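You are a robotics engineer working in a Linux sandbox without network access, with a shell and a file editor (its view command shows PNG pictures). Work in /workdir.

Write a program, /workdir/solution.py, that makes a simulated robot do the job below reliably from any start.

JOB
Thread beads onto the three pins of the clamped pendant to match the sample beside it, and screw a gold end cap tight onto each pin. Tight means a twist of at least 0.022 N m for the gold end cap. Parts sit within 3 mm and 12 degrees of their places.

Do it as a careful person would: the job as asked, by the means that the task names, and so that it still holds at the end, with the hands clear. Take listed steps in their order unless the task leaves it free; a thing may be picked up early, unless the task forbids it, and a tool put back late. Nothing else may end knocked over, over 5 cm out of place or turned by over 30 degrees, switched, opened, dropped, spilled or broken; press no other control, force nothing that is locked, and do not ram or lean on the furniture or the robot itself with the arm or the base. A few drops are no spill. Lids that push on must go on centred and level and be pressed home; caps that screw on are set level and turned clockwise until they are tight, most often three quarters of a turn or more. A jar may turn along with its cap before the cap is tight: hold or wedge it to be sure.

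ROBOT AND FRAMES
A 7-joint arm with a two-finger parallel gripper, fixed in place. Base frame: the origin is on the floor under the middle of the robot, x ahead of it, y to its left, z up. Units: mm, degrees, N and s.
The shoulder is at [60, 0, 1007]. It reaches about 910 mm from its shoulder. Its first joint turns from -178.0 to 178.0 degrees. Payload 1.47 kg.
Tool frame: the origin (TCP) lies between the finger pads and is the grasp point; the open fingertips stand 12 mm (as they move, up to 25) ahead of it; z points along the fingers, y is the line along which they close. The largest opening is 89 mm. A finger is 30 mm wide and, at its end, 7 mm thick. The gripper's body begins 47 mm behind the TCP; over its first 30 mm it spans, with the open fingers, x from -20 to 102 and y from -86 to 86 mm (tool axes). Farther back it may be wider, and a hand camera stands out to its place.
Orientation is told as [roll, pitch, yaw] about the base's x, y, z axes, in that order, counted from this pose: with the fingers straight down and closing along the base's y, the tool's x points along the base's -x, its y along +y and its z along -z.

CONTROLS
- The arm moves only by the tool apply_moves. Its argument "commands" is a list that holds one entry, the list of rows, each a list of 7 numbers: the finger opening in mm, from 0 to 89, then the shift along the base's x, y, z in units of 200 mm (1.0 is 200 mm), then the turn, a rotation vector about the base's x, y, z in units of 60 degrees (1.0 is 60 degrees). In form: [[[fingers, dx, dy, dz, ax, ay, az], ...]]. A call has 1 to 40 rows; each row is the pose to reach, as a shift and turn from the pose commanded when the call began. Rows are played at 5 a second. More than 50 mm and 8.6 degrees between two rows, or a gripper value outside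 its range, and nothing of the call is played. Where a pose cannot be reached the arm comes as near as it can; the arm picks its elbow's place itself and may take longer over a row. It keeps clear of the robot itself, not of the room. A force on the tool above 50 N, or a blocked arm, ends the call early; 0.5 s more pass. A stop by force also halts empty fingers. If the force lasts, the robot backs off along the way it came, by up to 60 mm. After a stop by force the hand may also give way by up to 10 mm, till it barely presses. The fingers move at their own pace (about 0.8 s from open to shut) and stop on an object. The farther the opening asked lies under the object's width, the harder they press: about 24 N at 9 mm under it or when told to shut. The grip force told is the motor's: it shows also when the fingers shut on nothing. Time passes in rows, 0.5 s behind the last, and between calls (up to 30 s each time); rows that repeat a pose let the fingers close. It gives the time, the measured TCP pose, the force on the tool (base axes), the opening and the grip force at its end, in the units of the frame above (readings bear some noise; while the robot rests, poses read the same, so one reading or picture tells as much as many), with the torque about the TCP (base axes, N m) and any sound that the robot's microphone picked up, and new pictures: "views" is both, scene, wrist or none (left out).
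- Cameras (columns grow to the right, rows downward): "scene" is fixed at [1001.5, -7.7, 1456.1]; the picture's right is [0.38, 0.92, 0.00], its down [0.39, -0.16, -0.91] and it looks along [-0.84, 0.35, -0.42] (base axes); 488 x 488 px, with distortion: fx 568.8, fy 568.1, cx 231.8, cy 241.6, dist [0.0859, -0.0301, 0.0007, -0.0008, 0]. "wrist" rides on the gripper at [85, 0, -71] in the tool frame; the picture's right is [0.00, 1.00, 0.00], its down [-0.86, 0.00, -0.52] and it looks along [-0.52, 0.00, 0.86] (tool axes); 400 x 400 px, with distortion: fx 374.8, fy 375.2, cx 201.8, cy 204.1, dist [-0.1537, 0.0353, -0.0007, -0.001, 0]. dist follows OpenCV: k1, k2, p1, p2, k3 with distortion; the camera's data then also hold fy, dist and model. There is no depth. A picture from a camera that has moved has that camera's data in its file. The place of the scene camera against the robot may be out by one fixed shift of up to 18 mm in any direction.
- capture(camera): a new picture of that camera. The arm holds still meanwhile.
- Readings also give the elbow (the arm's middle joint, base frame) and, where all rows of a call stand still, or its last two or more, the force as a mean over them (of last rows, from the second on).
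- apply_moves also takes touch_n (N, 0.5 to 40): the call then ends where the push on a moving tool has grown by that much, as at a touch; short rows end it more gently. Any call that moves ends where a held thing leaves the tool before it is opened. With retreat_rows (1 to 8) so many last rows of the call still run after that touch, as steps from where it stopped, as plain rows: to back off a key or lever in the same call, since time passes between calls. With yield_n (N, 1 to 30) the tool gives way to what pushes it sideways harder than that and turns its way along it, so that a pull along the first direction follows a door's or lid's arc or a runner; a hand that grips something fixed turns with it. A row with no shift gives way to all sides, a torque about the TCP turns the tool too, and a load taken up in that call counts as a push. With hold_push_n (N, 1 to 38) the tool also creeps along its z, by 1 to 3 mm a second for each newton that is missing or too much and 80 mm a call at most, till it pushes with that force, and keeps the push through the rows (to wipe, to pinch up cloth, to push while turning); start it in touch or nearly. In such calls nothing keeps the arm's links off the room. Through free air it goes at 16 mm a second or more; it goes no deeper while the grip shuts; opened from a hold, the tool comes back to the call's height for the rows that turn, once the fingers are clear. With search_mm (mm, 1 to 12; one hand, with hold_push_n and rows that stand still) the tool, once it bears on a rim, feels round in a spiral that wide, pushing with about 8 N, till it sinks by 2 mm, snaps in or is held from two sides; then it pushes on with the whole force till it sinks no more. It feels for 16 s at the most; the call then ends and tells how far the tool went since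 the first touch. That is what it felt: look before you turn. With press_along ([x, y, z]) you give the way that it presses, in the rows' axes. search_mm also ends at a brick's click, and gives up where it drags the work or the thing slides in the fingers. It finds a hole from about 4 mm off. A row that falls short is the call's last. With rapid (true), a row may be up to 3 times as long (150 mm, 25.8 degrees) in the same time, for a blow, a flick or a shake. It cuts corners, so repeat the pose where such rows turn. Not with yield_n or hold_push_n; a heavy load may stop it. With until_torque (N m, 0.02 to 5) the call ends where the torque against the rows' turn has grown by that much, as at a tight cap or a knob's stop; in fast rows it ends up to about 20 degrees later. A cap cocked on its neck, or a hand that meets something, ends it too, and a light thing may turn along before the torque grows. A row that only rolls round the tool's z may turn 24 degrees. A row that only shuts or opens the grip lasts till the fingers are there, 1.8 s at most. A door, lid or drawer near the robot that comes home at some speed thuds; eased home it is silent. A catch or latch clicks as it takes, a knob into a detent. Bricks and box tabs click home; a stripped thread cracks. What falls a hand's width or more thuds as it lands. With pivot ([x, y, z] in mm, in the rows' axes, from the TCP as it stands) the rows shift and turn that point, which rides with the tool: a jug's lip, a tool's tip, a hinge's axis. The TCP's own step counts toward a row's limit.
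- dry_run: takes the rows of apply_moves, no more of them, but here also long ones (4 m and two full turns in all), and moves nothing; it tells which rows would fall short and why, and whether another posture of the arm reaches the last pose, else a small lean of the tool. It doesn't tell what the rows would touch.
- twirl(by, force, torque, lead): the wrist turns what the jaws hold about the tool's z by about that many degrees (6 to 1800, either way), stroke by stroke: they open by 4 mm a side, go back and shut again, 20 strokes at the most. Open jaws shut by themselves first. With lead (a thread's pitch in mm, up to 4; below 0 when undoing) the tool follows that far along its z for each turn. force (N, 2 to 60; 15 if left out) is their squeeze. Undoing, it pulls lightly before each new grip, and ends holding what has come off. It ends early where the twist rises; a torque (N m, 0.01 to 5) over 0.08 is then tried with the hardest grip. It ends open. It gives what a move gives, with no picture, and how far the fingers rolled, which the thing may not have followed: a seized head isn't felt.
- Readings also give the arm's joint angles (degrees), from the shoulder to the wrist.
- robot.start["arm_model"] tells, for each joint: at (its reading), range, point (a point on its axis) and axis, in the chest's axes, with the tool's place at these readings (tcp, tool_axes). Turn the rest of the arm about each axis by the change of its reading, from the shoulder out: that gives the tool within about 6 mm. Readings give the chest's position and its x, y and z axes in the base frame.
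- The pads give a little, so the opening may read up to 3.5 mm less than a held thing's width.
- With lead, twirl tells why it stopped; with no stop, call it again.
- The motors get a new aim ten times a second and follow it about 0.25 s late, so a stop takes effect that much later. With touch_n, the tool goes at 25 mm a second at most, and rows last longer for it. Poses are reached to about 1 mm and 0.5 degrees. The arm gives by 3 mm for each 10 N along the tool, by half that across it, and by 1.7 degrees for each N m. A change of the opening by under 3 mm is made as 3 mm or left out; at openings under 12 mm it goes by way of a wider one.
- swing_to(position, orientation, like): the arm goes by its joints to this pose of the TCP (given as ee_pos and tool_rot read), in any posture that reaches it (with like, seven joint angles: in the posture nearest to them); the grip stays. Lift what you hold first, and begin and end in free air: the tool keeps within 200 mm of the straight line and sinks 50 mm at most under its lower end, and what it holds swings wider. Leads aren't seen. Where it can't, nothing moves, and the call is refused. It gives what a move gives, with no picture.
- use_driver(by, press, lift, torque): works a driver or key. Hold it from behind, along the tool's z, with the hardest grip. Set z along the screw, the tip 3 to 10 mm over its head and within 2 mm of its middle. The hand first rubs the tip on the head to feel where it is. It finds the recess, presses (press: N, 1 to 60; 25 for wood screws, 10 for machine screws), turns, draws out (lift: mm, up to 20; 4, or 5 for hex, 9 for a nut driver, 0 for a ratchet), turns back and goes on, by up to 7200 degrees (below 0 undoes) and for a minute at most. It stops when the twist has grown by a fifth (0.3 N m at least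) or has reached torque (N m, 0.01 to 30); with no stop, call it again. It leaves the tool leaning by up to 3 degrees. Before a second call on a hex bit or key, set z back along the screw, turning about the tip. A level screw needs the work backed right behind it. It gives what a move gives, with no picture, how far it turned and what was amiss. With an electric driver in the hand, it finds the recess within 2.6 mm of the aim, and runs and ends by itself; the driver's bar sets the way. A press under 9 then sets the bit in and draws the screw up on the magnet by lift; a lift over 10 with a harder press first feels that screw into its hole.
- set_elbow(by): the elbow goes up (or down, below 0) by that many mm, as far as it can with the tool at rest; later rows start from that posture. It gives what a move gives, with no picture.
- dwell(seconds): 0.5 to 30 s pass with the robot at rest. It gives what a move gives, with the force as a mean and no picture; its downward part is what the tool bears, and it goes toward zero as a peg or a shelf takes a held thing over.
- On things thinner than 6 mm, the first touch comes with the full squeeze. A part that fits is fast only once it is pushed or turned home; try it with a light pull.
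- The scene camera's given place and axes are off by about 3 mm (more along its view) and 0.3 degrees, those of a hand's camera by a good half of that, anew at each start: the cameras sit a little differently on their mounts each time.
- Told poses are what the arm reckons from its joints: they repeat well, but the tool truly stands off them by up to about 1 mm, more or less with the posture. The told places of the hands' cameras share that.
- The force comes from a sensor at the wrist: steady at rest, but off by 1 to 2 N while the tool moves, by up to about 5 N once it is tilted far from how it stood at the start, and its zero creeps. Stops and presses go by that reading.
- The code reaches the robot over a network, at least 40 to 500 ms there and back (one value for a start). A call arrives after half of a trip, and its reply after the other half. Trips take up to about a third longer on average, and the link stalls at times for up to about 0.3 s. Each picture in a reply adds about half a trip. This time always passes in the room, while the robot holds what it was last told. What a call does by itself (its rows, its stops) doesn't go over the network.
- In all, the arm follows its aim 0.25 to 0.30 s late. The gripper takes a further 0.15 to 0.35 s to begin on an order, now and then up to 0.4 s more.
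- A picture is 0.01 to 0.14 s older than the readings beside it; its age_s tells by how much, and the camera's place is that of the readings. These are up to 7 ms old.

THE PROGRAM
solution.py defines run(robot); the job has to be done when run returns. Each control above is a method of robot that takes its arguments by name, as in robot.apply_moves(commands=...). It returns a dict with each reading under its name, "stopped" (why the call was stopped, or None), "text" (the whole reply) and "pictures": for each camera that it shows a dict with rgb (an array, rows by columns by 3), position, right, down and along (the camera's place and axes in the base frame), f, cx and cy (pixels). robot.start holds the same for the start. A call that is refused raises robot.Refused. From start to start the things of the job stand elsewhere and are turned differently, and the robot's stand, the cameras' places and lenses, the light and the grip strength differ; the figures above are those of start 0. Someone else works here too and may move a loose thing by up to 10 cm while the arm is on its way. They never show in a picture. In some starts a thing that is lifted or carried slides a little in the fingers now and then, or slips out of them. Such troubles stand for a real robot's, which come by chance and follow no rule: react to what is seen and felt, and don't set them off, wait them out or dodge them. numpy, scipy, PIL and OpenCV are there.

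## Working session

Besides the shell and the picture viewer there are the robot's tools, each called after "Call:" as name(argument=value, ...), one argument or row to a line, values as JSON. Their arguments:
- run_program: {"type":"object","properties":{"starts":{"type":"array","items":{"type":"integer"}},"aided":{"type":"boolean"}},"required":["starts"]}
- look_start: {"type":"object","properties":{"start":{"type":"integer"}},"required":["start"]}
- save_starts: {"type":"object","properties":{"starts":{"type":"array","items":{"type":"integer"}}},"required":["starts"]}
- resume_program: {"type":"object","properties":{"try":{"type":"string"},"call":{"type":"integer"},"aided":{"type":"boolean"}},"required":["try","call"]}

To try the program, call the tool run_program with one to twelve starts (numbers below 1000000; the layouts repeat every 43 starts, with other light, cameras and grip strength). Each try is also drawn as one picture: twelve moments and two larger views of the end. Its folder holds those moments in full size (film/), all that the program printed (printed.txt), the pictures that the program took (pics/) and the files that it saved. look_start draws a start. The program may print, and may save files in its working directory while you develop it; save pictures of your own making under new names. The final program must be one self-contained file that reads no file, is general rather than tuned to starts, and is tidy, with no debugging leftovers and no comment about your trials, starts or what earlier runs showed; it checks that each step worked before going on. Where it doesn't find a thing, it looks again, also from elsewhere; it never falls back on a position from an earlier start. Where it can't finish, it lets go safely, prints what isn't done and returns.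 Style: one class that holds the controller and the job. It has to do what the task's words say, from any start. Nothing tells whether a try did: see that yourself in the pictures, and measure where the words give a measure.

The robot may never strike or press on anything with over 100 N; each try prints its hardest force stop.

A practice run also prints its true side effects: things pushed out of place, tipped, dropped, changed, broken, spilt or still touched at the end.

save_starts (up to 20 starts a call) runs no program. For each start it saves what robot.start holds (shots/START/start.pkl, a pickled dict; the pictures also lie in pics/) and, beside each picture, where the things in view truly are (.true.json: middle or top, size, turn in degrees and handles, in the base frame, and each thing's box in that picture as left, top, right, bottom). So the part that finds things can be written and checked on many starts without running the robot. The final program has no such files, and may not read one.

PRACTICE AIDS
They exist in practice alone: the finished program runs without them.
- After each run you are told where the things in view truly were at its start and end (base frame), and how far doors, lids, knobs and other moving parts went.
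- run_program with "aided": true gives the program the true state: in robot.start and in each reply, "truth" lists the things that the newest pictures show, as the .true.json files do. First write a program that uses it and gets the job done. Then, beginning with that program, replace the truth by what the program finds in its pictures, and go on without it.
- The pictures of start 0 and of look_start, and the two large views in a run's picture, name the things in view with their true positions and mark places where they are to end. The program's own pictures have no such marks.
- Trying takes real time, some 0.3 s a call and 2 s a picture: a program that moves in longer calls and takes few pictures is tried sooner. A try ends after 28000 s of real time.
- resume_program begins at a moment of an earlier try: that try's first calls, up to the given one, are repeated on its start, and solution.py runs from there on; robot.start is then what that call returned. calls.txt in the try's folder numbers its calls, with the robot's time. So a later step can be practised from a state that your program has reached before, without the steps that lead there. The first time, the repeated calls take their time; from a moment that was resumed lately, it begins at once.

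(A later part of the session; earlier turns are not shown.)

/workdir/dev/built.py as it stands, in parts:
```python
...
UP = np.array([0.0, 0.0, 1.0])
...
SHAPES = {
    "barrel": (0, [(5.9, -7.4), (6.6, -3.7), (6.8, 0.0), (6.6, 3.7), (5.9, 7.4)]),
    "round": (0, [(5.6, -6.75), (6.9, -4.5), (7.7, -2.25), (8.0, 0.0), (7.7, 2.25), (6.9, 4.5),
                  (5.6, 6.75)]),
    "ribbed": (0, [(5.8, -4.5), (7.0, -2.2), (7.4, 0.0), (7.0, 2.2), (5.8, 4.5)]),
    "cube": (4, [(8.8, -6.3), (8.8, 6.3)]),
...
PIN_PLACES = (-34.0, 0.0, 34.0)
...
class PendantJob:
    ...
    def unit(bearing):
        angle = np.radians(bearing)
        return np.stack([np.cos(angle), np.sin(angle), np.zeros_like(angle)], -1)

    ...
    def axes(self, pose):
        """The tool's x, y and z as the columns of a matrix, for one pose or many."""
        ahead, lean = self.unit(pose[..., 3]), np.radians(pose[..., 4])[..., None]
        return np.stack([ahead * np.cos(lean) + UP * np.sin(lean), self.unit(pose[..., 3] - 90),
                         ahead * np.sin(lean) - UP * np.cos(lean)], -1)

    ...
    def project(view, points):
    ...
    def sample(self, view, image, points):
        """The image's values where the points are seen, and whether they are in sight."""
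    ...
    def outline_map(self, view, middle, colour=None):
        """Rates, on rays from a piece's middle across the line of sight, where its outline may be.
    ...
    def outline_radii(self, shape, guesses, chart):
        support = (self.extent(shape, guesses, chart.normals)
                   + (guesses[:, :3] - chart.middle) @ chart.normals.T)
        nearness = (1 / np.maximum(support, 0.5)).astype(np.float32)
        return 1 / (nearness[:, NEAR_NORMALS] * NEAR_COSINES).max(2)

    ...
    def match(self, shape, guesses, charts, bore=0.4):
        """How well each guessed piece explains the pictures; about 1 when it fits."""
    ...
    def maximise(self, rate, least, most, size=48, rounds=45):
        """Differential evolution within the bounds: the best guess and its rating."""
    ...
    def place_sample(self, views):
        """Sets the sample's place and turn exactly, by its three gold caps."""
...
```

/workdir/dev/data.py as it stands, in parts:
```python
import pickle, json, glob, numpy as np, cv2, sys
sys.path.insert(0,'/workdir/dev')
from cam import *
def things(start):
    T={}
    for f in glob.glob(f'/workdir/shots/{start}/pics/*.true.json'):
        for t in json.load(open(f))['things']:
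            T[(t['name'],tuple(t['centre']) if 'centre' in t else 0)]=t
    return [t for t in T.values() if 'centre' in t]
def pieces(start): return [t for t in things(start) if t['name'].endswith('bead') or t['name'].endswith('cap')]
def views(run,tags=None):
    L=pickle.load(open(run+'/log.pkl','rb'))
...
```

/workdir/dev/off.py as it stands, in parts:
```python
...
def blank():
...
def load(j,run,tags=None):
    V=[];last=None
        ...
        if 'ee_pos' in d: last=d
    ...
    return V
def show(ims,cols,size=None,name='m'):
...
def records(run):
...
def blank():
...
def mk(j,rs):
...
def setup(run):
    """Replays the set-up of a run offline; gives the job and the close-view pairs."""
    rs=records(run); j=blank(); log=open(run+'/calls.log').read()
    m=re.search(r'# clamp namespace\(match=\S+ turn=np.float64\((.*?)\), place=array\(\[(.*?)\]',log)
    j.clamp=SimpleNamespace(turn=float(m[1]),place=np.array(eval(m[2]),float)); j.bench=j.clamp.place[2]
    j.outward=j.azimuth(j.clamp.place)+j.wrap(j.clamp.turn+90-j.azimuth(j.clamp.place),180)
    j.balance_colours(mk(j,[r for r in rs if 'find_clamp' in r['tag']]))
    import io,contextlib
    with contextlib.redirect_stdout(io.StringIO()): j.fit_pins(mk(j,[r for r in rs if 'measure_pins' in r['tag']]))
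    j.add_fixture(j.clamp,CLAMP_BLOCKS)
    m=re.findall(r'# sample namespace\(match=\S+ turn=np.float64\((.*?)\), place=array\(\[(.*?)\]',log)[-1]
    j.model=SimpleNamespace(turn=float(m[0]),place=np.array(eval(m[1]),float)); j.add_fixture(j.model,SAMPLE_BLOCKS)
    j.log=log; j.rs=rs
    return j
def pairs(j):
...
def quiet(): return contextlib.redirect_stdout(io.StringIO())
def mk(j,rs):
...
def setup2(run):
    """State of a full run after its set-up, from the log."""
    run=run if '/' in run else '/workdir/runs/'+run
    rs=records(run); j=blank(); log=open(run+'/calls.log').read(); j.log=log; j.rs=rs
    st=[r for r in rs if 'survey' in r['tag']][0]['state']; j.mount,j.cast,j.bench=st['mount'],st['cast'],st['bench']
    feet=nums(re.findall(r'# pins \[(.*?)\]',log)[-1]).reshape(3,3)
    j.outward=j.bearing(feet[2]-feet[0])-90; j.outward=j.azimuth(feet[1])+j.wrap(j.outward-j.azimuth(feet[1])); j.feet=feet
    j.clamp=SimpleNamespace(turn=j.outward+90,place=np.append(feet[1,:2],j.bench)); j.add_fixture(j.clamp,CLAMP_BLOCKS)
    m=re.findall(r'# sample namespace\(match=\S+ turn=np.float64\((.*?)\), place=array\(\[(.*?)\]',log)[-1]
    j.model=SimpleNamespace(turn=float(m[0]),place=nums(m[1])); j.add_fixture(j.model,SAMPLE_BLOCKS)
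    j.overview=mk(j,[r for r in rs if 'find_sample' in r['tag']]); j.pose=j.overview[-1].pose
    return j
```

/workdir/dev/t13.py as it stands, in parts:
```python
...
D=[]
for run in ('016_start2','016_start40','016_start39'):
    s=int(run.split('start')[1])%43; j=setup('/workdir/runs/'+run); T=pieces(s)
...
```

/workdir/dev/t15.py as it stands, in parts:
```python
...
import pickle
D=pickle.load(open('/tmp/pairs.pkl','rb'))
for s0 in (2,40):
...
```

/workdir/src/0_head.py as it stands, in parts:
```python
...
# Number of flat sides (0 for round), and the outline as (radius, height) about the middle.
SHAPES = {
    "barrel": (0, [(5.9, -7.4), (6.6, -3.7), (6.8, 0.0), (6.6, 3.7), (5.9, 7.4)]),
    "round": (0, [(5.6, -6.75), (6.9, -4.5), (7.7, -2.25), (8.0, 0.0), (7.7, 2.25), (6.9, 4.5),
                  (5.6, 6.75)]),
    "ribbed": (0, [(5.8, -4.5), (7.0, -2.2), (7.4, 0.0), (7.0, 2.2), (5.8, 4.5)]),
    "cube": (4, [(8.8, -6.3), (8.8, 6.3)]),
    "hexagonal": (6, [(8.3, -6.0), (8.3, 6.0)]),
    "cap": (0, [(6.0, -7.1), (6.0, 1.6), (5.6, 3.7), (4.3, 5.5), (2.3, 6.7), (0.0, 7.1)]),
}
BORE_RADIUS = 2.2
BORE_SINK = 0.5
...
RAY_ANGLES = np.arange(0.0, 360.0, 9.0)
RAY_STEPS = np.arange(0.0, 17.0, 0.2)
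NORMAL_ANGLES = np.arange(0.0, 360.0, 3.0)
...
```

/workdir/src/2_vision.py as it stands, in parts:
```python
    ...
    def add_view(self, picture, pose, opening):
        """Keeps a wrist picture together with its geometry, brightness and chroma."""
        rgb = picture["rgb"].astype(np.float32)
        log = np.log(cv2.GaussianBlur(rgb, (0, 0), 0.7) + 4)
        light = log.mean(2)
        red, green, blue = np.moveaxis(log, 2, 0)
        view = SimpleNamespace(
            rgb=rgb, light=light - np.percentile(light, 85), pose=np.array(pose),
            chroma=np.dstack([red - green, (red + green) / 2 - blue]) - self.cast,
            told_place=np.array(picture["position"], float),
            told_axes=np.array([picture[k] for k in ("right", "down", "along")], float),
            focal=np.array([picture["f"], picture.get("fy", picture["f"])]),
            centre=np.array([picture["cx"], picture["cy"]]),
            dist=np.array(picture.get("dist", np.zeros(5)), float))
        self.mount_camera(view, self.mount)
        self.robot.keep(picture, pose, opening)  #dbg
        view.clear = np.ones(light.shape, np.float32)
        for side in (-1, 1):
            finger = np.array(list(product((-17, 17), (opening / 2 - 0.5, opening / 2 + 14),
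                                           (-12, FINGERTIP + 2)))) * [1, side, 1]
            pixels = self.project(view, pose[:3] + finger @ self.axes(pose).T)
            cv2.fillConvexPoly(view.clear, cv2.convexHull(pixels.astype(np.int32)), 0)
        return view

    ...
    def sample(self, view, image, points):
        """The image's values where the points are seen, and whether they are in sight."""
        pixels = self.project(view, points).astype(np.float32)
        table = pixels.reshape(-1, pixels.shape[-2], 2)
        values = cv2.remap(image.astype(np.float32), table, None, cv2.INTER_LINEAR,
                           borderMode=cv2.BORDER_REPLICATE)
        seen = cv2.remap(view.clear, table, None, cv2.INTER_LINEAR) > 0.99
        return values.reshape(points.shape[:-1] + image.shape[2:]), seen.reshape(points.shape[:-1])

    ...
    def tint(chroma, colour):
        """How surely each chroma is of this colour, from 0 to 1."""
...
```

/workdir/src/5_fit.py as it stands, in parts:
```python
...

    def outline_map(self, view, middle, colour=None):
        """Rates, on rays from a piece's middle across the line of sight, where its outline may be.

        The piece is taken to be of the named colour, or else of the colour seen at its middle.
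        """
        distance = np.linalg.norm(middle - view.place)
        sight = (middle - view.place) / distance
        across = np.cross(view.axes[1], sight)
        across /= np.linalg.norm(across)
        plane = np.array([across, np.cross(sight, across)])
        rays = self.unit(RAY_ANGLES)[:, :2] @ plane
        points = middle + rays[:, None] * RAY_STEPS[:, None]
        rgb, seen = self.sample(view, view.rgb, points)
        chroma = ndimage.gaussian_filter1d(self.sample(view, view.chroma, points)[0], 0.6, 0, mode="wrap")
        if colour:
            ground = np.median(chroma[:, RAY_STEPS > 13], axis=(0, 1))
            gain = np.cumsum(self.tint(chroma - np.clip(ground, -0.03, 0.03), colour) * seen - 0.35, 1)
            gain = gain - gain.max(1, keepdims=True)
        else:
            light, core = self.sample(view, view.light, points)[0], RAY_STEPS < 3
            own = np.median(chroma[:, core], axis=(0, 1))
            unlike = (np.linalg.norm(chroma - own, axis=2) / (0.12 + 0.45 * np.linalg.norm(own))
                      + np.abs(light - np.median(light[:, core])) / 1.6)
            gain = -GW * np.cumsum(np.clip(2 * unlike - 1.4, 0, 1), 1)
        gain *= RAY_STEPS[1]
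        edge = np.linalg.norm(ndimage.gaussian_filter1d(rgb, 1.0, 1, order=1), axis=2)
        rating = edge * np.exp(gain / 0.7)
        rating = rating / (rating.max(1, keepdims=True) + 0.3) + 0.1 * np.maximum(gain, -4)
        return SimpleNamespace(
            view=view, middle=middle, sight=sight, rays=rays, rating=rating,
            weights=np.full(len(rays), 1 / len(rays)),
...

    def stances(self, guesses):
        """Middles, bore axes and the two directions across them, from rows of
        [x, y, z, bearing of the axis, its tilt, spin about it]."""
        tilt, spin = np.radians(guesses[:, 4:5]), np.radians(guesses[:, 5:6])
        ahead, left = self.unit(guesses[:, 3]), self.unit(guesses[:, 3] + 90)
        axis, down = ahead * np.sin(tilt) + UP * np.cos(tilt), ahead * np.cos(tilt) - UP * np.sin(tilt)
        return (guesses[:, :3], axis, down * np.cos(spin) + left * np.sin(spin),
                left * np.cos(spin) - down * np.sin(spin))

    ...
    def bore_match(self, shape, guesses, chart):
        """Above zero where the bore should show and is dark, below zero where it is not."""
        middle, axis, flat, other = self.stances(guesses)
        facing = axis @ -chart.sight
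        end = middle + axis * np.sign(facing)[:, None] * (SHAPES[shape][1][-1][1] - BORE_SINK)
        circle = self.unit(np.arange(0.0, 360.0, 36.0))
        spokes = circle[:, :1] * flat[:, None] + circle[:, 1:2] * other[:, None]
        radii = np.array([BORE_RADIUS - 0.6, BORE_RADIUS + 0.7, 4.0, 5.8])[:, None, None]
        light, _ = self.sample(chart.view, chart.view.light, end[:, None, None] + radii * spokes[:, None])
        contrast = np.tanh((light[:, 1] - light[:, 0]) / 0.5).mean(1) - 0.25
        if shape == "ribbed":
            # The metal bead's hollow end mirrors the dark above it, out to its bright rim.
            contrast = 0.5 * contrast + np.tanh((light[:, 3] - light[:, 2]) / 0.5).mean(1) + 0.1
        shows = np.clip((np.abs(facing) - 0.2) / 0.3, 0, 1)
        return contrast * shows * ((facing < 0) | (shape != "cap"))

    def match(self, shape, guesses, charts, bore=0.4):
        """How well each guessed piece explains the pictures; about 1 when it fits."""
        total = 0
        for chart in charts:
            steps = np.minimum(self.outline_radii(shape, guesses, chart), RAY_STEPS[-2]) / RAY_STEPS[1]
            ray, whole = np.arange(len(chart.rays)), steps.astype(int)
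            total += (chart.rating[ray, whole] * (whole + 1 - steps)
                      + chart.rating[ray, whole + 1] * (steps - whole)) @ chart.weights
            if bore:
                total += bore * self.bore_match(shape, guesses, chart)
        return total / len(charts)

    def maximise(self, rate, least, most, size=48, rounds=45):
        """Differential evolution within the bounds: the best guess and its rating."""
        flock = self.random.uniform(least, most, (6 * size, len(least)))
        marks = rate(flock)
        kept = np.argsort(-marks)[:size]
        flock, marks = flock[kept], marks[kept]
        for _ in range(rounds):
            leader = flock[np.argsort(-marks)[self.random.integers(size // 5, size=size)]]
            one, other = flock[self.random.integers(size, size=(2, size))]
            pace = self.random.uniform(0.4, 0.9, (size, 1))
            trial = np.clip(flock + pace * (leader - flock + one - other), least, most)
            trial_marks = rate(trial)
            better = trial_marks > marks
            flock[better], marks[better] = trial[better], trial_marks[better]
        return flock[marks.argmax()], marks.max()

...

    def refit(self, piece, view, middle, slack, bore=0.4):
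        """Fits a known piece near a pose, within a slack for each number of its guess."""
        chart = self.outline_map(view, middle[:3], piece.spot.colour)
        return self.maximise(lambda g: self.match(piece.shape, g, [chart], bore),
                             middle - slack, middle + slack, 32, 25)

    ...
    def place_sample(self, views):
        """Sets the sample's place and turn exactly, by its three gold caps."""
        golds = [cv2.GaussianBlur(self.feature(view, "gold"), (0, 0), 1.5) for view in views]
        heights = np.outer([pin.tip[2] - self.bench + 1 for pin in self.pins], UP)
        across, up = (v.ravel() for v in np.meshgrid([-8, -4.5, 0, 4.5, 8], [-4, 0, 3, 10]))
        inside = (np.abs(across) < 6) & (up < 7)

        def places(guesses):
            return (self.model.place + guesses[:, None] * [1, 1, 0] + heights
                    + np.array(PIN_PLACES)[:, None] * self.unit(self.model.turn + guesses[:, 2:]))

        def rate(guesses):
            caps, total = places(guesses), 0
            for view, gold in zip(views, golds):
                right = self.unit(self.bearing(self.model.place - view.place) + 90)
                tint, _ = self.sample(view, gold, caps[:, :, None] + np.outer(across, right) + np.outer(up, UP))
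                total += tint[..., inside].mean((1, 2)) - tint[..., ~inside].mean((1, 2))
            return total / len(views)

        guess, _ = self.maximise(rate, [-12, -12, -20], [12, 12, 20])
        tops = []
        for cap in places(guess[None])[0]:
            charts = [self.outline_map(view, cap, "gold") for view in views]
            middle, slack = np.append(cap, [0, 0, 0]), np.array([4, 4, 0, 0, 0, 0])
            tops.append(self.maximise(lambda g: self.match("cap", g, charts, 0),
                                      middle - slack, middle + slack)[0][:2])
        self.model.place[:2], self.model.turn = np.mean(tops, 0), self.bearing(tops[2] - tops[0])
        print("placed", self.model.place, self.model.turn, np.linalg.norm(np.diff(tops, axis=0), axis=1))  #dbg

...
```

```bash
cd /workdir/dev; cat > t20.py <<'E'
import off; off.GW=0.6; off.SL=0.8
from off import *
from scipy.optimize import minimize
import pickle
outer=[('barrel',7.5),('cube',21.7),('round',35.3)]; middle=[('ribbed',4.5),('hexagonal',15.3),('round',28.3),('barrel',42.8),('cube',57)]
D={}
for run in ('017_start0','017_start2','017_start5','017_start40'):
    j=setup2(run); j.pins=[SimpleNamespace(tip=np.append(f[:2],j.bench+h)) for f,h in zip(j.feet,(118.3,140,118.3))]
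    V=mk(j,[r for r in j.rs if 'side_views' in r['tag']][:2])
    with quiet(): j.place_sample(V)
    for a,st in zip(PIN_PLACES,(outer,middle,outer)):
        for sh,h in st:
            c=j.model.place+a*j.unit(j.model.turn)+(70+h)*UP; half=SHAPES[sh][1][-1][1]
            ch=[j.outline_map(v,c-(half-3)*UP) for v in V]
            for k in ch:
                shown=k.rays[:,2]/k.rays[:,2].max()<np.sin(np.arctan((2*half-6)/7)); k.weights=shown/shown.sum()
            D.setdefault(sh,[]).append((np.array([*c,j.model.turn,0,120 if sh=='hexagonal' else 90]),ch))
pickle.dump(D,open('/tmp/sample.pkl','wb'))
def lathe(R,e,h,p,n=7):
    z=np.linspace(-1,1,n); return [(R-(R-e)*abs(t)**p,t*h) for t in z]
P={'round':(lambda q,h:(0,lathe(q[0],q[1],h,2)),[7.9,5.2],6.75),'barrel':(lambda q,h:(0,lathe(q[0],q[1],h,2)),[7,5.7],7.5),
 'ribbed':(lambda q,h:(0,lathe(q[0],q[1],h,2,5)),[7.6,6],4.5),'cube':(lambda q,h:(4,lathe(q[0],q[1],h,4,5)),[9,9],6.5),'hexagonal':(lambda q,h:(6,lathe(q[0],q[1],h,4,5)),[9,9.],6)}
ims=[]
for sh,(mkp,q0,h) in P.items():
    res=[]
    for g,ch in D[sh]:
        def f(x):
            SHAPES[sh]=mkp(x[4:],h); return -j.match(sh,(g+[*x[:3],0,0,x[3]*5])[None],ch,0)[0]+0.02*(x[0]**2+x[1]**2)
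        x0=np.r_[0,0,0,0,q0]; r=min((minimize(f,x0+d,method='Nelder-Mead',options=dict(initial_simplex=np.vstack([x0+d,x0+d+0.5*np.eye(len(x0))]),maxfev=700)) for d in (0*x0,np.array([0,0,1,0,0,0]))),key=lambda r:r.fun)
        res.append([*r.x,-r.fun]); f(r.x)
        if len(res)<=4:
          for c in ch:
            mid=c.middle; view=c.view; s=375/np.linalg.norm(mid-view.place); cc=j.project(view,mid); k=200/(28*s)
            M=np.array([[-k,0,100+k*cc[0]],[0,-k,100+k*cc[1]]]); im=cv2.warpAffine(view.rgb,M,(200,200),flags=cv2.INTER_CUBIC); im=(255*np.clip(im/np.percentile(im,97),0,1)**0.7).astype(np.uint8)
            Pp=mid+c.rays*j.outline_radii(sh,(g+[*r.x[:3],0,0,r.x[3]*5])[None],c)[0][:,None]
            for p in (j.project(view,Pp)@M[:,:2].T+M[:,2])[c.weights>0]: cv2.circle(im,(int(p[0]*8),int(p[1]*8)),6,(0,255,0),-1,cv2.LINE_AA,3)
            ims.append(im)
    print(sh,len(res),np.median(res,0),np.std(res,0))
show(ims,8)
E
python t20.py
```

```text
round 12 [-0.23  0.2   1.39 -1.41  8.31  6.8   0.84] [0.23 0.26 0.39 1.51 0.11 0.39 0.04]
barrel 12 [-0.23  0.2   1.08  0.16  7.    6.11  0.77] [0.28 0.24 0.52 1.67 0.34 0.61 0.05]
ribbed 4 [-0.06  0.44  1.69  0.68  4.94  4.76  0.56] [0.43 0.49 0.07 4.88 3.65 0.4  0.08]
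cube 12 [-0.19  0.15  1.54  0.16  9.1   8.97  0.81] [0.21 0.24 0.66 0.35 0.22 0.38 0.08]
hexagonal 4 [-0.12  0.48  1.39  0.11  9.25  8.21  0.49] [0.28 0.12 0.71 1.42 0.49 0.54 0.1 ]
```

View /workdir/view/m.png

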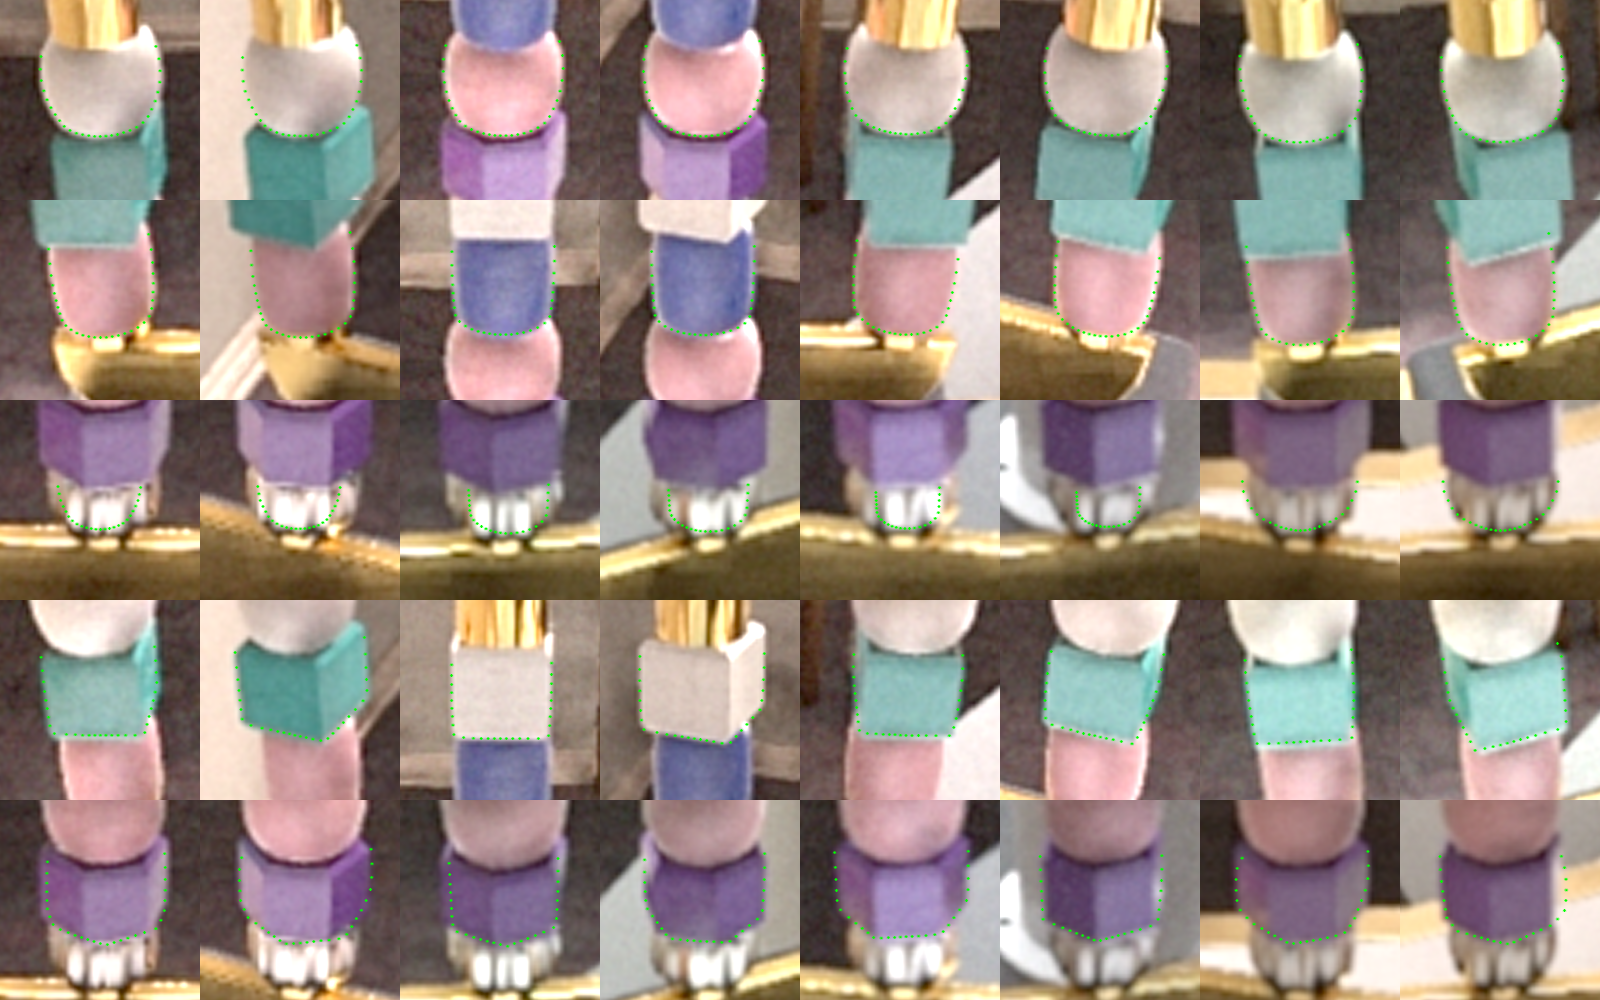

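```bash
cd /workdir/dev; cat > t21.py <<'E'
import off; off.GW=0.6; off.SL=0.8
from off import *
from scipy.optimize import minimize
import pickle
D=pickle.load(open('/tmp/sample.pkl','rb')); j=blank()
def tensor(v,sig=0.8,g0=0.02,w=5):
    im=np.log(v.rgb+12); gx,gy=(ndimage.gaussian_filter(im,(sig,sig,0),order=o) for o in ((0,1,0),(1,0,0)))
    T=np.dstack([(gx*gx).sum(2),(gx*gy).sum(2),(gy*gy).sum(2)]); m=T[...,0]+T[...,2]
    return T/(ndimage.maximum_filter(m,w)+g0**2)[...,None]
def score(sh,G,charts):
    tot=0
    for c in charts:
        P=c.middle+c.rays*j.outline_radii(sh,G,c)[...,None]; px=j.project(c.view,P)
        t=np.roll(px,-1,1)-np.roll(px,1,1); t/=np.linalg.norm(t,axis=2,keepdims=True)
        T=j.sample(c.view,c.view.T,P)[0]; nx,ny=-t[...,1],t[...,0]
        along=T[...,0]*nx*nx+2*T[...,1]*nx*ny+T[...,2]*ny*ny; al=T[...,0]+T[...,2]
        half=SHAPES[sh][1][-1][1]; shown=c.rays[:,2]/c.rays[:,2].max()<np.sin(np.arctan((2*half-6)/7))
        tot+=(along-K*(al-along))@(shown/shown.sum())
    return tot/len(charts)
K=2
for sh in D:
    for g,ch in D[sh]:
        for c in ch:
            if not hasattr(c.view,'T'): c.view.T=tensor(c.view)
def lathe(R,e,h,p,n=7):
    z=np.linspace(-1,1,n); return [(R-(R-e)*abs(t)**p,t*h) for t in z]
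P={'round':(lambda q,h:(0,lathe(q[0],q[1],h,2)),[8.2,6.2],6.75),'barrel':(lambda q,h:(0,lathe(q[0],q[1],h,2)),[7,5.9],7.5),
 'ribbed':(lambda q,h:(0,lathe(q[0],q[1],h,2,5)),[7.6,6],4.5),'cube':(lambda q,h:(4,lathe(q[0],q[1],h,4,5)),[9,9],6.5),'hexagonal':(lambda q,h:(6,lathe(q[0],q[1],h,4,5)),[9,9.],6)}
for sh,(mkp,q0,h) in P.items():
    res=[]
    for g,ch in D[sh]:
        def f(x):
            SHAPES[sh]=mkp(x[4:],h); return -score(sh,(g+[*x[:3],0,0,x[3]*5])[None],ch)[0]+0.02*(x[0]**2+x[1]**2)
        x0=np.r_[0,0,1.2,0,q0]; r=minimize(f,x0,method='Nelder-Mead',options=dict(initial_simplex=np.vstack([x0,x0+0.4*np.eye(len(x0))]),maxfev=500))
        res.append([*r.x,-r.fun])
    print(sh,len(res),np.median(res,0),np.std(res,0)); SHAPES[sh]=mkp(np.median(res,0)[4:6],h)
for K in (1,2,4):
  print('K',K)
  for sh in D:
    R=[];sp=[]
    for g,ch in D[sh]:
        m={}
        for s2 in P:
            sides=SHAPES[s2][0]; mid=g+[0,0,1.3-SHAPES[sh][1][-1][1]+SHAPES[s2][1][-1][1],0,0,0]; sl=np.array([1,1,1.2,0,0,180/sides if sides else 0])
            gg,m[s2]=j.maximise(lambda G:score(s2,G,ch),mid-sl,mid+sl,32,25)
            if s2==sh: sp.append(gg[5]-g[5])
        R.append([m[sh]]+[m[sh]-m[k] for k in P])
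    print(f'{sh:10}',np.min(R,0),np.mean(R,0),np.round(np.abs(sp).max()))
E
python t21.py
```

```text
round 12 [-0.31  0.06  1.14 -0.09  8.6   6.59  0.58] [0.22 0.23 0.32 0.51 0.22 0.29 0.06]
barrel 12 [-0.2   0.17  1.36  0.35  7.03  6.05  0.38] [0.49 0.21 0.62 0.38 0.45 0.41 0.09]
ribbed 4 [-0.13  0.02  1.64  0.06  7.73  5.94  0.2 ] [0.35 0.3  0.34 0.22 0.23 0.24 0.05]
cube 12 [-0.12  0.23  1.49 -0.    9.13  9.07  0.56] [0.2  0.26 0.63 0.38 0.22 0.3  0.06]
hexagonal 4 [ 0.21  0.47  2.34 -2.37  9.13  8.94  0.41] [0.35 0.32 0.21 0.45 0.21 0.16 0.04]
K 1
barrel     [ 0.28  0.11  0.   -0.07 -0.    0.08] [0.38 0.16 0.   0.07 0.06 0.17] 0.0
cube       [0.53 0.19 0.2  0.15 0.   0.1 ] [0.6  0.24 0.27 0.22 0.   0.2 ] 4.0
round      [0.5  0.   0.11 0.01 0.08 0.01] [0.6  0.   0.22 0.1  0.18 0.07] 0.0
ribbed     [0.24 0.   0.03 0.   0.01 0.03] [0.3  0.04 0.05 0.   0.04 0.09] 0.0
hexagonal  [0.46 0.11 0.19 0.11 0.06 0.  ] [0.48 0.16 0.24 0.16 0.1  0.  ] 16.0
K 2
barrel     [ 0.23  0.11  0.   -0.06 -0.02  0.1 ] [0.34 0.19 0.   0.08 0.09 0.21] 0.0
cube       [0.49 0.21 0.2  0.17 0.   0.13] [0.58 0.26 0.29 0.24 0.   0.23] 4.0
round      [0.47 0.   0.11 0.   0.1  0.01] [0.57 0.   0.23 0.1  0.2  0.08] 0.0
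ribbed     [0.15 0.   0.02 0.   0.02 0.04] [0.2  0.04 0.05 0.   0.05 0.09] 0.0
hexagonal  [0.41 0.12 0.18 0.11 0.07 0.  ] [0.44 0.17 0.25 0.17 0.13 0.  ] 16.0
K 4
barrel     [ 0.14  0.12  0.   -0.02  0.07  0.18] [0.27 0.24 0.   0.1  0.14 0.3 ] 0.0
cube       [0.42 0.24 0.19 0.19 0.   0.18] [0.52 0.3  0.31 0.27 0.   0.29] 4.0
round      [ 0.41  0.    0.1  -0.01  0.12  0.02] [0.53 0.   0.24 0.1  0.23 0.1 ] 0.0
ribbed     [-0.04 -0.   -0.01  0.   -0.    0.02] [0.01 0.04 0.05 0.   0.04 0.07] 0.0
hexagonal  [0.3  0.12 0.16 0.09 0.07 0.  ] [0.36 0.18 0.27 0.18 0.13 0.  ] 16.0
```

```bash
cd /workdir; python - <<'E'
s=open('src/5_fit.py').read()
a=s.index('    def outline_map'); b=s.index('    def stances')
s=s[:a]+'''    def outline_map(self, view, middle, colour=None):
        """Rays from a piece's middle across the line of sight, rated for where its colour ends."""
        distance = np.linalg.norm(middle - view.place)
        sight = (middle - view.place) / distance
        across = np.cross(view.axes[1], sight)
        across /= np.linalg.norm(across)
        plane = np.array([across, np.cross(sight, across)])
        chart = SimpleNamespace(view=view, middle=middle, sight=sight, rating=None,
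                                rays=self.unit(RAY_ANGLES)[:, :2] @ plane,
                                normals=self.unit(NORMAL_ANGLES)[:, :2] @ plane - 7.5 / distance * sight)
        if colour:
            points = middle + chart.rays[:, None] * RAY_STEPS[:, None]
            rgb, seen = self.sample(view, view.rgb, points)
            chroma = ndimage.gaussian_filter1d(self.sample(view, view.chroma, points)[0], 0.6, 0, mode="wrap")
            ground = np.median(chroma[:, RAY_STEPS > 13], axis=(0, 1))
            own = self.tint(chroma - np.clip(ground, -0.03, 0.03), colour) * seen
            gain = np.cumsum(own - 0.35, 1) * RAY_STEPS[1]
            gain -= gain.max(1, keepdims=True)
            edge = np.linalg.norm(ndimage.gaussian_filter1d(rgb, 1.0, 1, order=1), axis=2) * np.exp(gain / 0.7)
            chart.rating = edge / (edge.max(1, keepdims=True) + 0.3) + 0.1 * np.maximum(gain, -4)
        return chart

'''+s[b:]
a=s.index('    def match('); b=s.index('    def maximise')
s=s[:a]+'''    def edge_match(self, view, points, tangents):
        """About 1 where a sharp edge runs through a point along its tangent, less where none does."""
        run = self.project(view, points + 0.1 * tangents) - self.project(view, points)
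        x, y = np.moveaxis(run / np.linalg.norm(run, axis=-1, keepdims=True), -1, 0)
        xx, xy, yy = np.moveaxis(self.sample(view, view.edges, points)[0], -1, 0)
        return xx + yy - 3 * (xx * x * x + 2 * xy * x * y + yy * y * y)

    def outline_match(self, shape, guesses, chart):
        """For each guess and ray, how well the picture bears out the guessed outline."""
        radii = np.minimum(self.outline_radii(shape, guesses, chart), RAY_STEPS[-2])
        points = chart.middle + chart.rays * radii[..., None]
        marks = self.edge_match(chart.view, points, np.roll(points, 1, 1) - np.roll(points, -1, 1))
        if chart.rating is None:
            return marks
        part, whole = np.modf(radii / RAY_STEPS[1])
        ray, whole = np.arange(len(chart.rays)), whole.astype(int)
        return EW * marks + RW * (chart.rating[ray, whole] * (1 - part) + chart.rating[ray, whole + 1] * part)

    def match(self, shape, guesses, charts):
        """How well each guessed piece explains the pictures; about 1 when it fits."""
        return np.mean([self.outline_match(shape, guesses, chart).mean(1)
                        + 0.4 * self.bore_match(shape, guesses, chart) for chart in charts], 0)

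'''+s[b:]
s=s.replace('def refit(self, piece, view, middle, slack, bore=0.4):','def refit(self, piece, view, middle, slack):').replace("[chart], bore),","[chart]),")
s=s.replace('self.match("cap", g, charts, 0)','self.match("cap", g, charts)')
open('src/5_fit.py','w').write(s)
s=open('src/2_vision.py').read()
s=s.replace('''        view = SimpleNamespace(
            rgb=rgb,''','''        x, y = (ndimage.gaussian_filter(np.log(rgb + 12), (0.8, 0.8, 0), order=order)
                for order in ((0, 1, 0), (1, 0, 0)))
        edges = np.dstack([(x * x).sum(2), (x * y).sum(2), (y * y).sum(2)])
        edges /= ndimage.maximum_filter(edges[..., 0] + edges[..., 2], 5)[..., None] + 0.02 ** 2
        view = SimpleNamespace(
            edges=edges, rgb=rgb,''')
s=s.replace("cv2.remap(image.astype(np.float32), table","cv2.remap(np.asarray(image, np.float32), table")
open('src/2_vision.py','w').write(s)
s=open('src/0_head.py').read()
a=s.index('SHAPES = {'); b=s.index('BORE_RADIUS')
s=s[:a]+'''SHAPES = {
    "barrel": (0, [(6.0, -7.5), (6.75, -3.75), (7.0, 0.0), (6.75, 3.75), (6.0, 7.5)]),
    "round": (0, [(6.2, -6.75), (7.4, -4.5), (8.1, -2.25), (8.3, 0.0), (8.1, 2.25), (7.4, 4.5),
                  (6.2, 6.75)]),
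    "ribbed": (0, [(5.9, -4.5), (7.1, -2.2), (7.5, 0.0), (7.1, 2.2), (5.9, 4.5)]),
    "cube": (4, [(9.0, -6.5), (9.0, 6.5)]),
    "hexagonal": (6, [(8.9, -6.0), (8.9, 6.0)]),
    "cap": (0, [(6.0, -7.1), (6.0, 1.6), (5.6, 3.7), (4.3, 5.5), (2.3, 6.7), (0.0, 7.1)]),
}
'''+s[b:]
open('src/0_head.py','w').write(s)
E
cd dev; cat > mkpairs.py <<'E'
# gathers inspected pieces with their truth into /tmp/pairs.pkl
import off; off.EW=0.5; off.RW=0.7
from off import *
import pickle
D=[]
for run in ('016_start2','016_start40','016_start39'):
    s=int(run.split('start')[1])%43; T=pieces(s); rs=records('/workdir/runs/'+run); log=open('/workdir/runs/'+run+'/calls.log').read()
    j=setup('/workdir/runs/'+run); j.fixed=True; E=[]
    for spot,ks in pairs(j):
        tr=min(T,key=lambda p:np.linalg.norm(spot.place[:2]-p['centre'][:2]))
        if np.linalg.norm(spot.place[:2]-tr['centre'][:2])<9 and not (s==39 and tr['centre'][0]==315): sh=tr['name'].split()[1].replace('end','cap')
        elif spot.colour=='purple': sh,tr='round',None
        elif spot.colour=='teal': sh,tr='barrel',None
        else: sh,tr=None,None
        E.append([run,spot,mk(j,[j.rs[k] for k in ks]),sh,tr])
    dz=[]
    for _,spot,V,sh,tr in E:
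        if sh=='barrel' and tr:
            ch=[j.outline_map(v,spot.place,spot.colour) for v in V]; g,m=j.maximise(lambda g:j.match(sh,g,ch),[*(spot.place-[5,5,11]),0,0,0],[*(spot.place+[5,5,7]),0,0,0]); dz.append(g[2]-tr['centre'][2]-0.4)
    print(run,np.round(dz,1)); D+=[e+[940+np.median(dz)] for e in E]
pickle.dump(D,open('/tmp/pairs.pkl','wb'))
E
python mkpairs.py; cat > t22.py <<'E'
import off; off.EW=0.5; off.RW=0.7
from off import *
from scipy.optimize import minimize
import pickle
D=pickle.load(open('/tmp/pairs.pkl','rb')); j=blank()
def lathe(R,e,h,p,n=7):
    z=np.linspace(-1,1,n); return [(R-(R-e)*abs(t)**p,t*h) for t in z]
P={'round':(lambda q,h:(0,lathe(q[0],q[1],h,2)),[8.2,6.2],6.75),'barrel':(lambda q,h:(0,lathe(q[0],q[1],h,2)),[7,5.9],7.5),
 'ribbed':(lambda q,h:(0,lathe(q[0],q[1],h,2,5)),[7.6,6],4.5),'cube':(lambda q,h:(4,lathe(q[0],q[0],q[1],4,2)),[9,6.5],6.5),'hexagonal':(lambda q,h:(6,lathe(q[0],q[0],q[1],4,2)),[9,6.],6)}
for sh,(mkp,q0,h) in P.items():
    res=[]
    for run,spot,V,s2,tr,bench in D:
        if s2!=sh or (tr and tr['tilt']): continue
        ch=[j.outline_map(v,spot.place,spot.colour) for v in V]; SHAPES[sh]=mkp(q0,h); sides=SHAPES[sh][0]
        g,m=j.maximise(lambda g:j.match(sh,g,ch),[*(spot.place-[5,5,11]),0,0,0],[*(spot.place+[5,5,7]),0,0,360/sides if sides else 0])
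        def f(x):
            SHAPES[sh]=mkp(x[4:],h); return -j.match(sh,(g+[*x[:3],0,0,x[3]*5])[None],ch)[0]
        x0=np.r_[0,0,0,0,q0]; r=minimize(f,x0,method='Nelder-Mead',options=dict(initial_simplex=np.vstack([x0,x0+0.3*np.eye(len(x0))]),maxfev=500))
        res.append([*r.x[4:],m,-r.fun,g[2]+r.x[2]-h-bench])
    print(sh,len(res),np.median(res,0),np.std(res,0))
    if sh in('round','hexagonal','ribbed'): print(np.array(res).T)
E
python t22.py
```

```text
016_start2 [0.4 0.1 0.3 0.6]
016_start40 [4.6 3.9 4.4]
016_start39 [1.1 1. ]
round 9 [8.22 6.08 0.93 1.   4.61] [0.21 0.27 0.1  0.11 2.45]
[[ 7.71  8.34  8.32  8.37  8.21  8.41  8.12  7.99  8.22]
 [ 6.08  5.96  5.9   6.18  5.83  6.2   6.57  5.61  6.35]
 [ 0.93  0.92  0.96  0.93  0.99  1.08  0.71  0.88  0.98]
 [ 1.04  0.94  1.    0.95  1.02  1.13  0.72  1.08  0.99]
 [ 5.07 -0.02  0.31  4.77  4.68  4.61  0.92  5.01 -1.18]]
barrel 11 [6.63 5.88 0.97 1.   0.34] [0.25 0.14 0.07 0.07 2.48]
ribbed 3 [7.48 5.41 0.73 0.78 1.81] [0.1  0.38 0.01 0.03 1.56]
[[7.5  7.48 7.28]
 [5.41 5.22 6.1 ]
 [0.71 0.73 0.74]
 [0.72 0.78 0.78]
 [1.81 1.42 4.9 ]]
cube 9 [8.93 5.89 0.95 1.01 4.45] [0.22 0.24 0.08 0.07 2.19]
hexagonal 2 [8.38 5.57 0.74 0.89 2.3 ] [0.18 0.03 0.02 0.03 1.95]
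[[8.2  8.56]
 [5.6  5.54]
 [0.77 0.72]
 [0.93 0.86]
 [0.36 4.25]]
```

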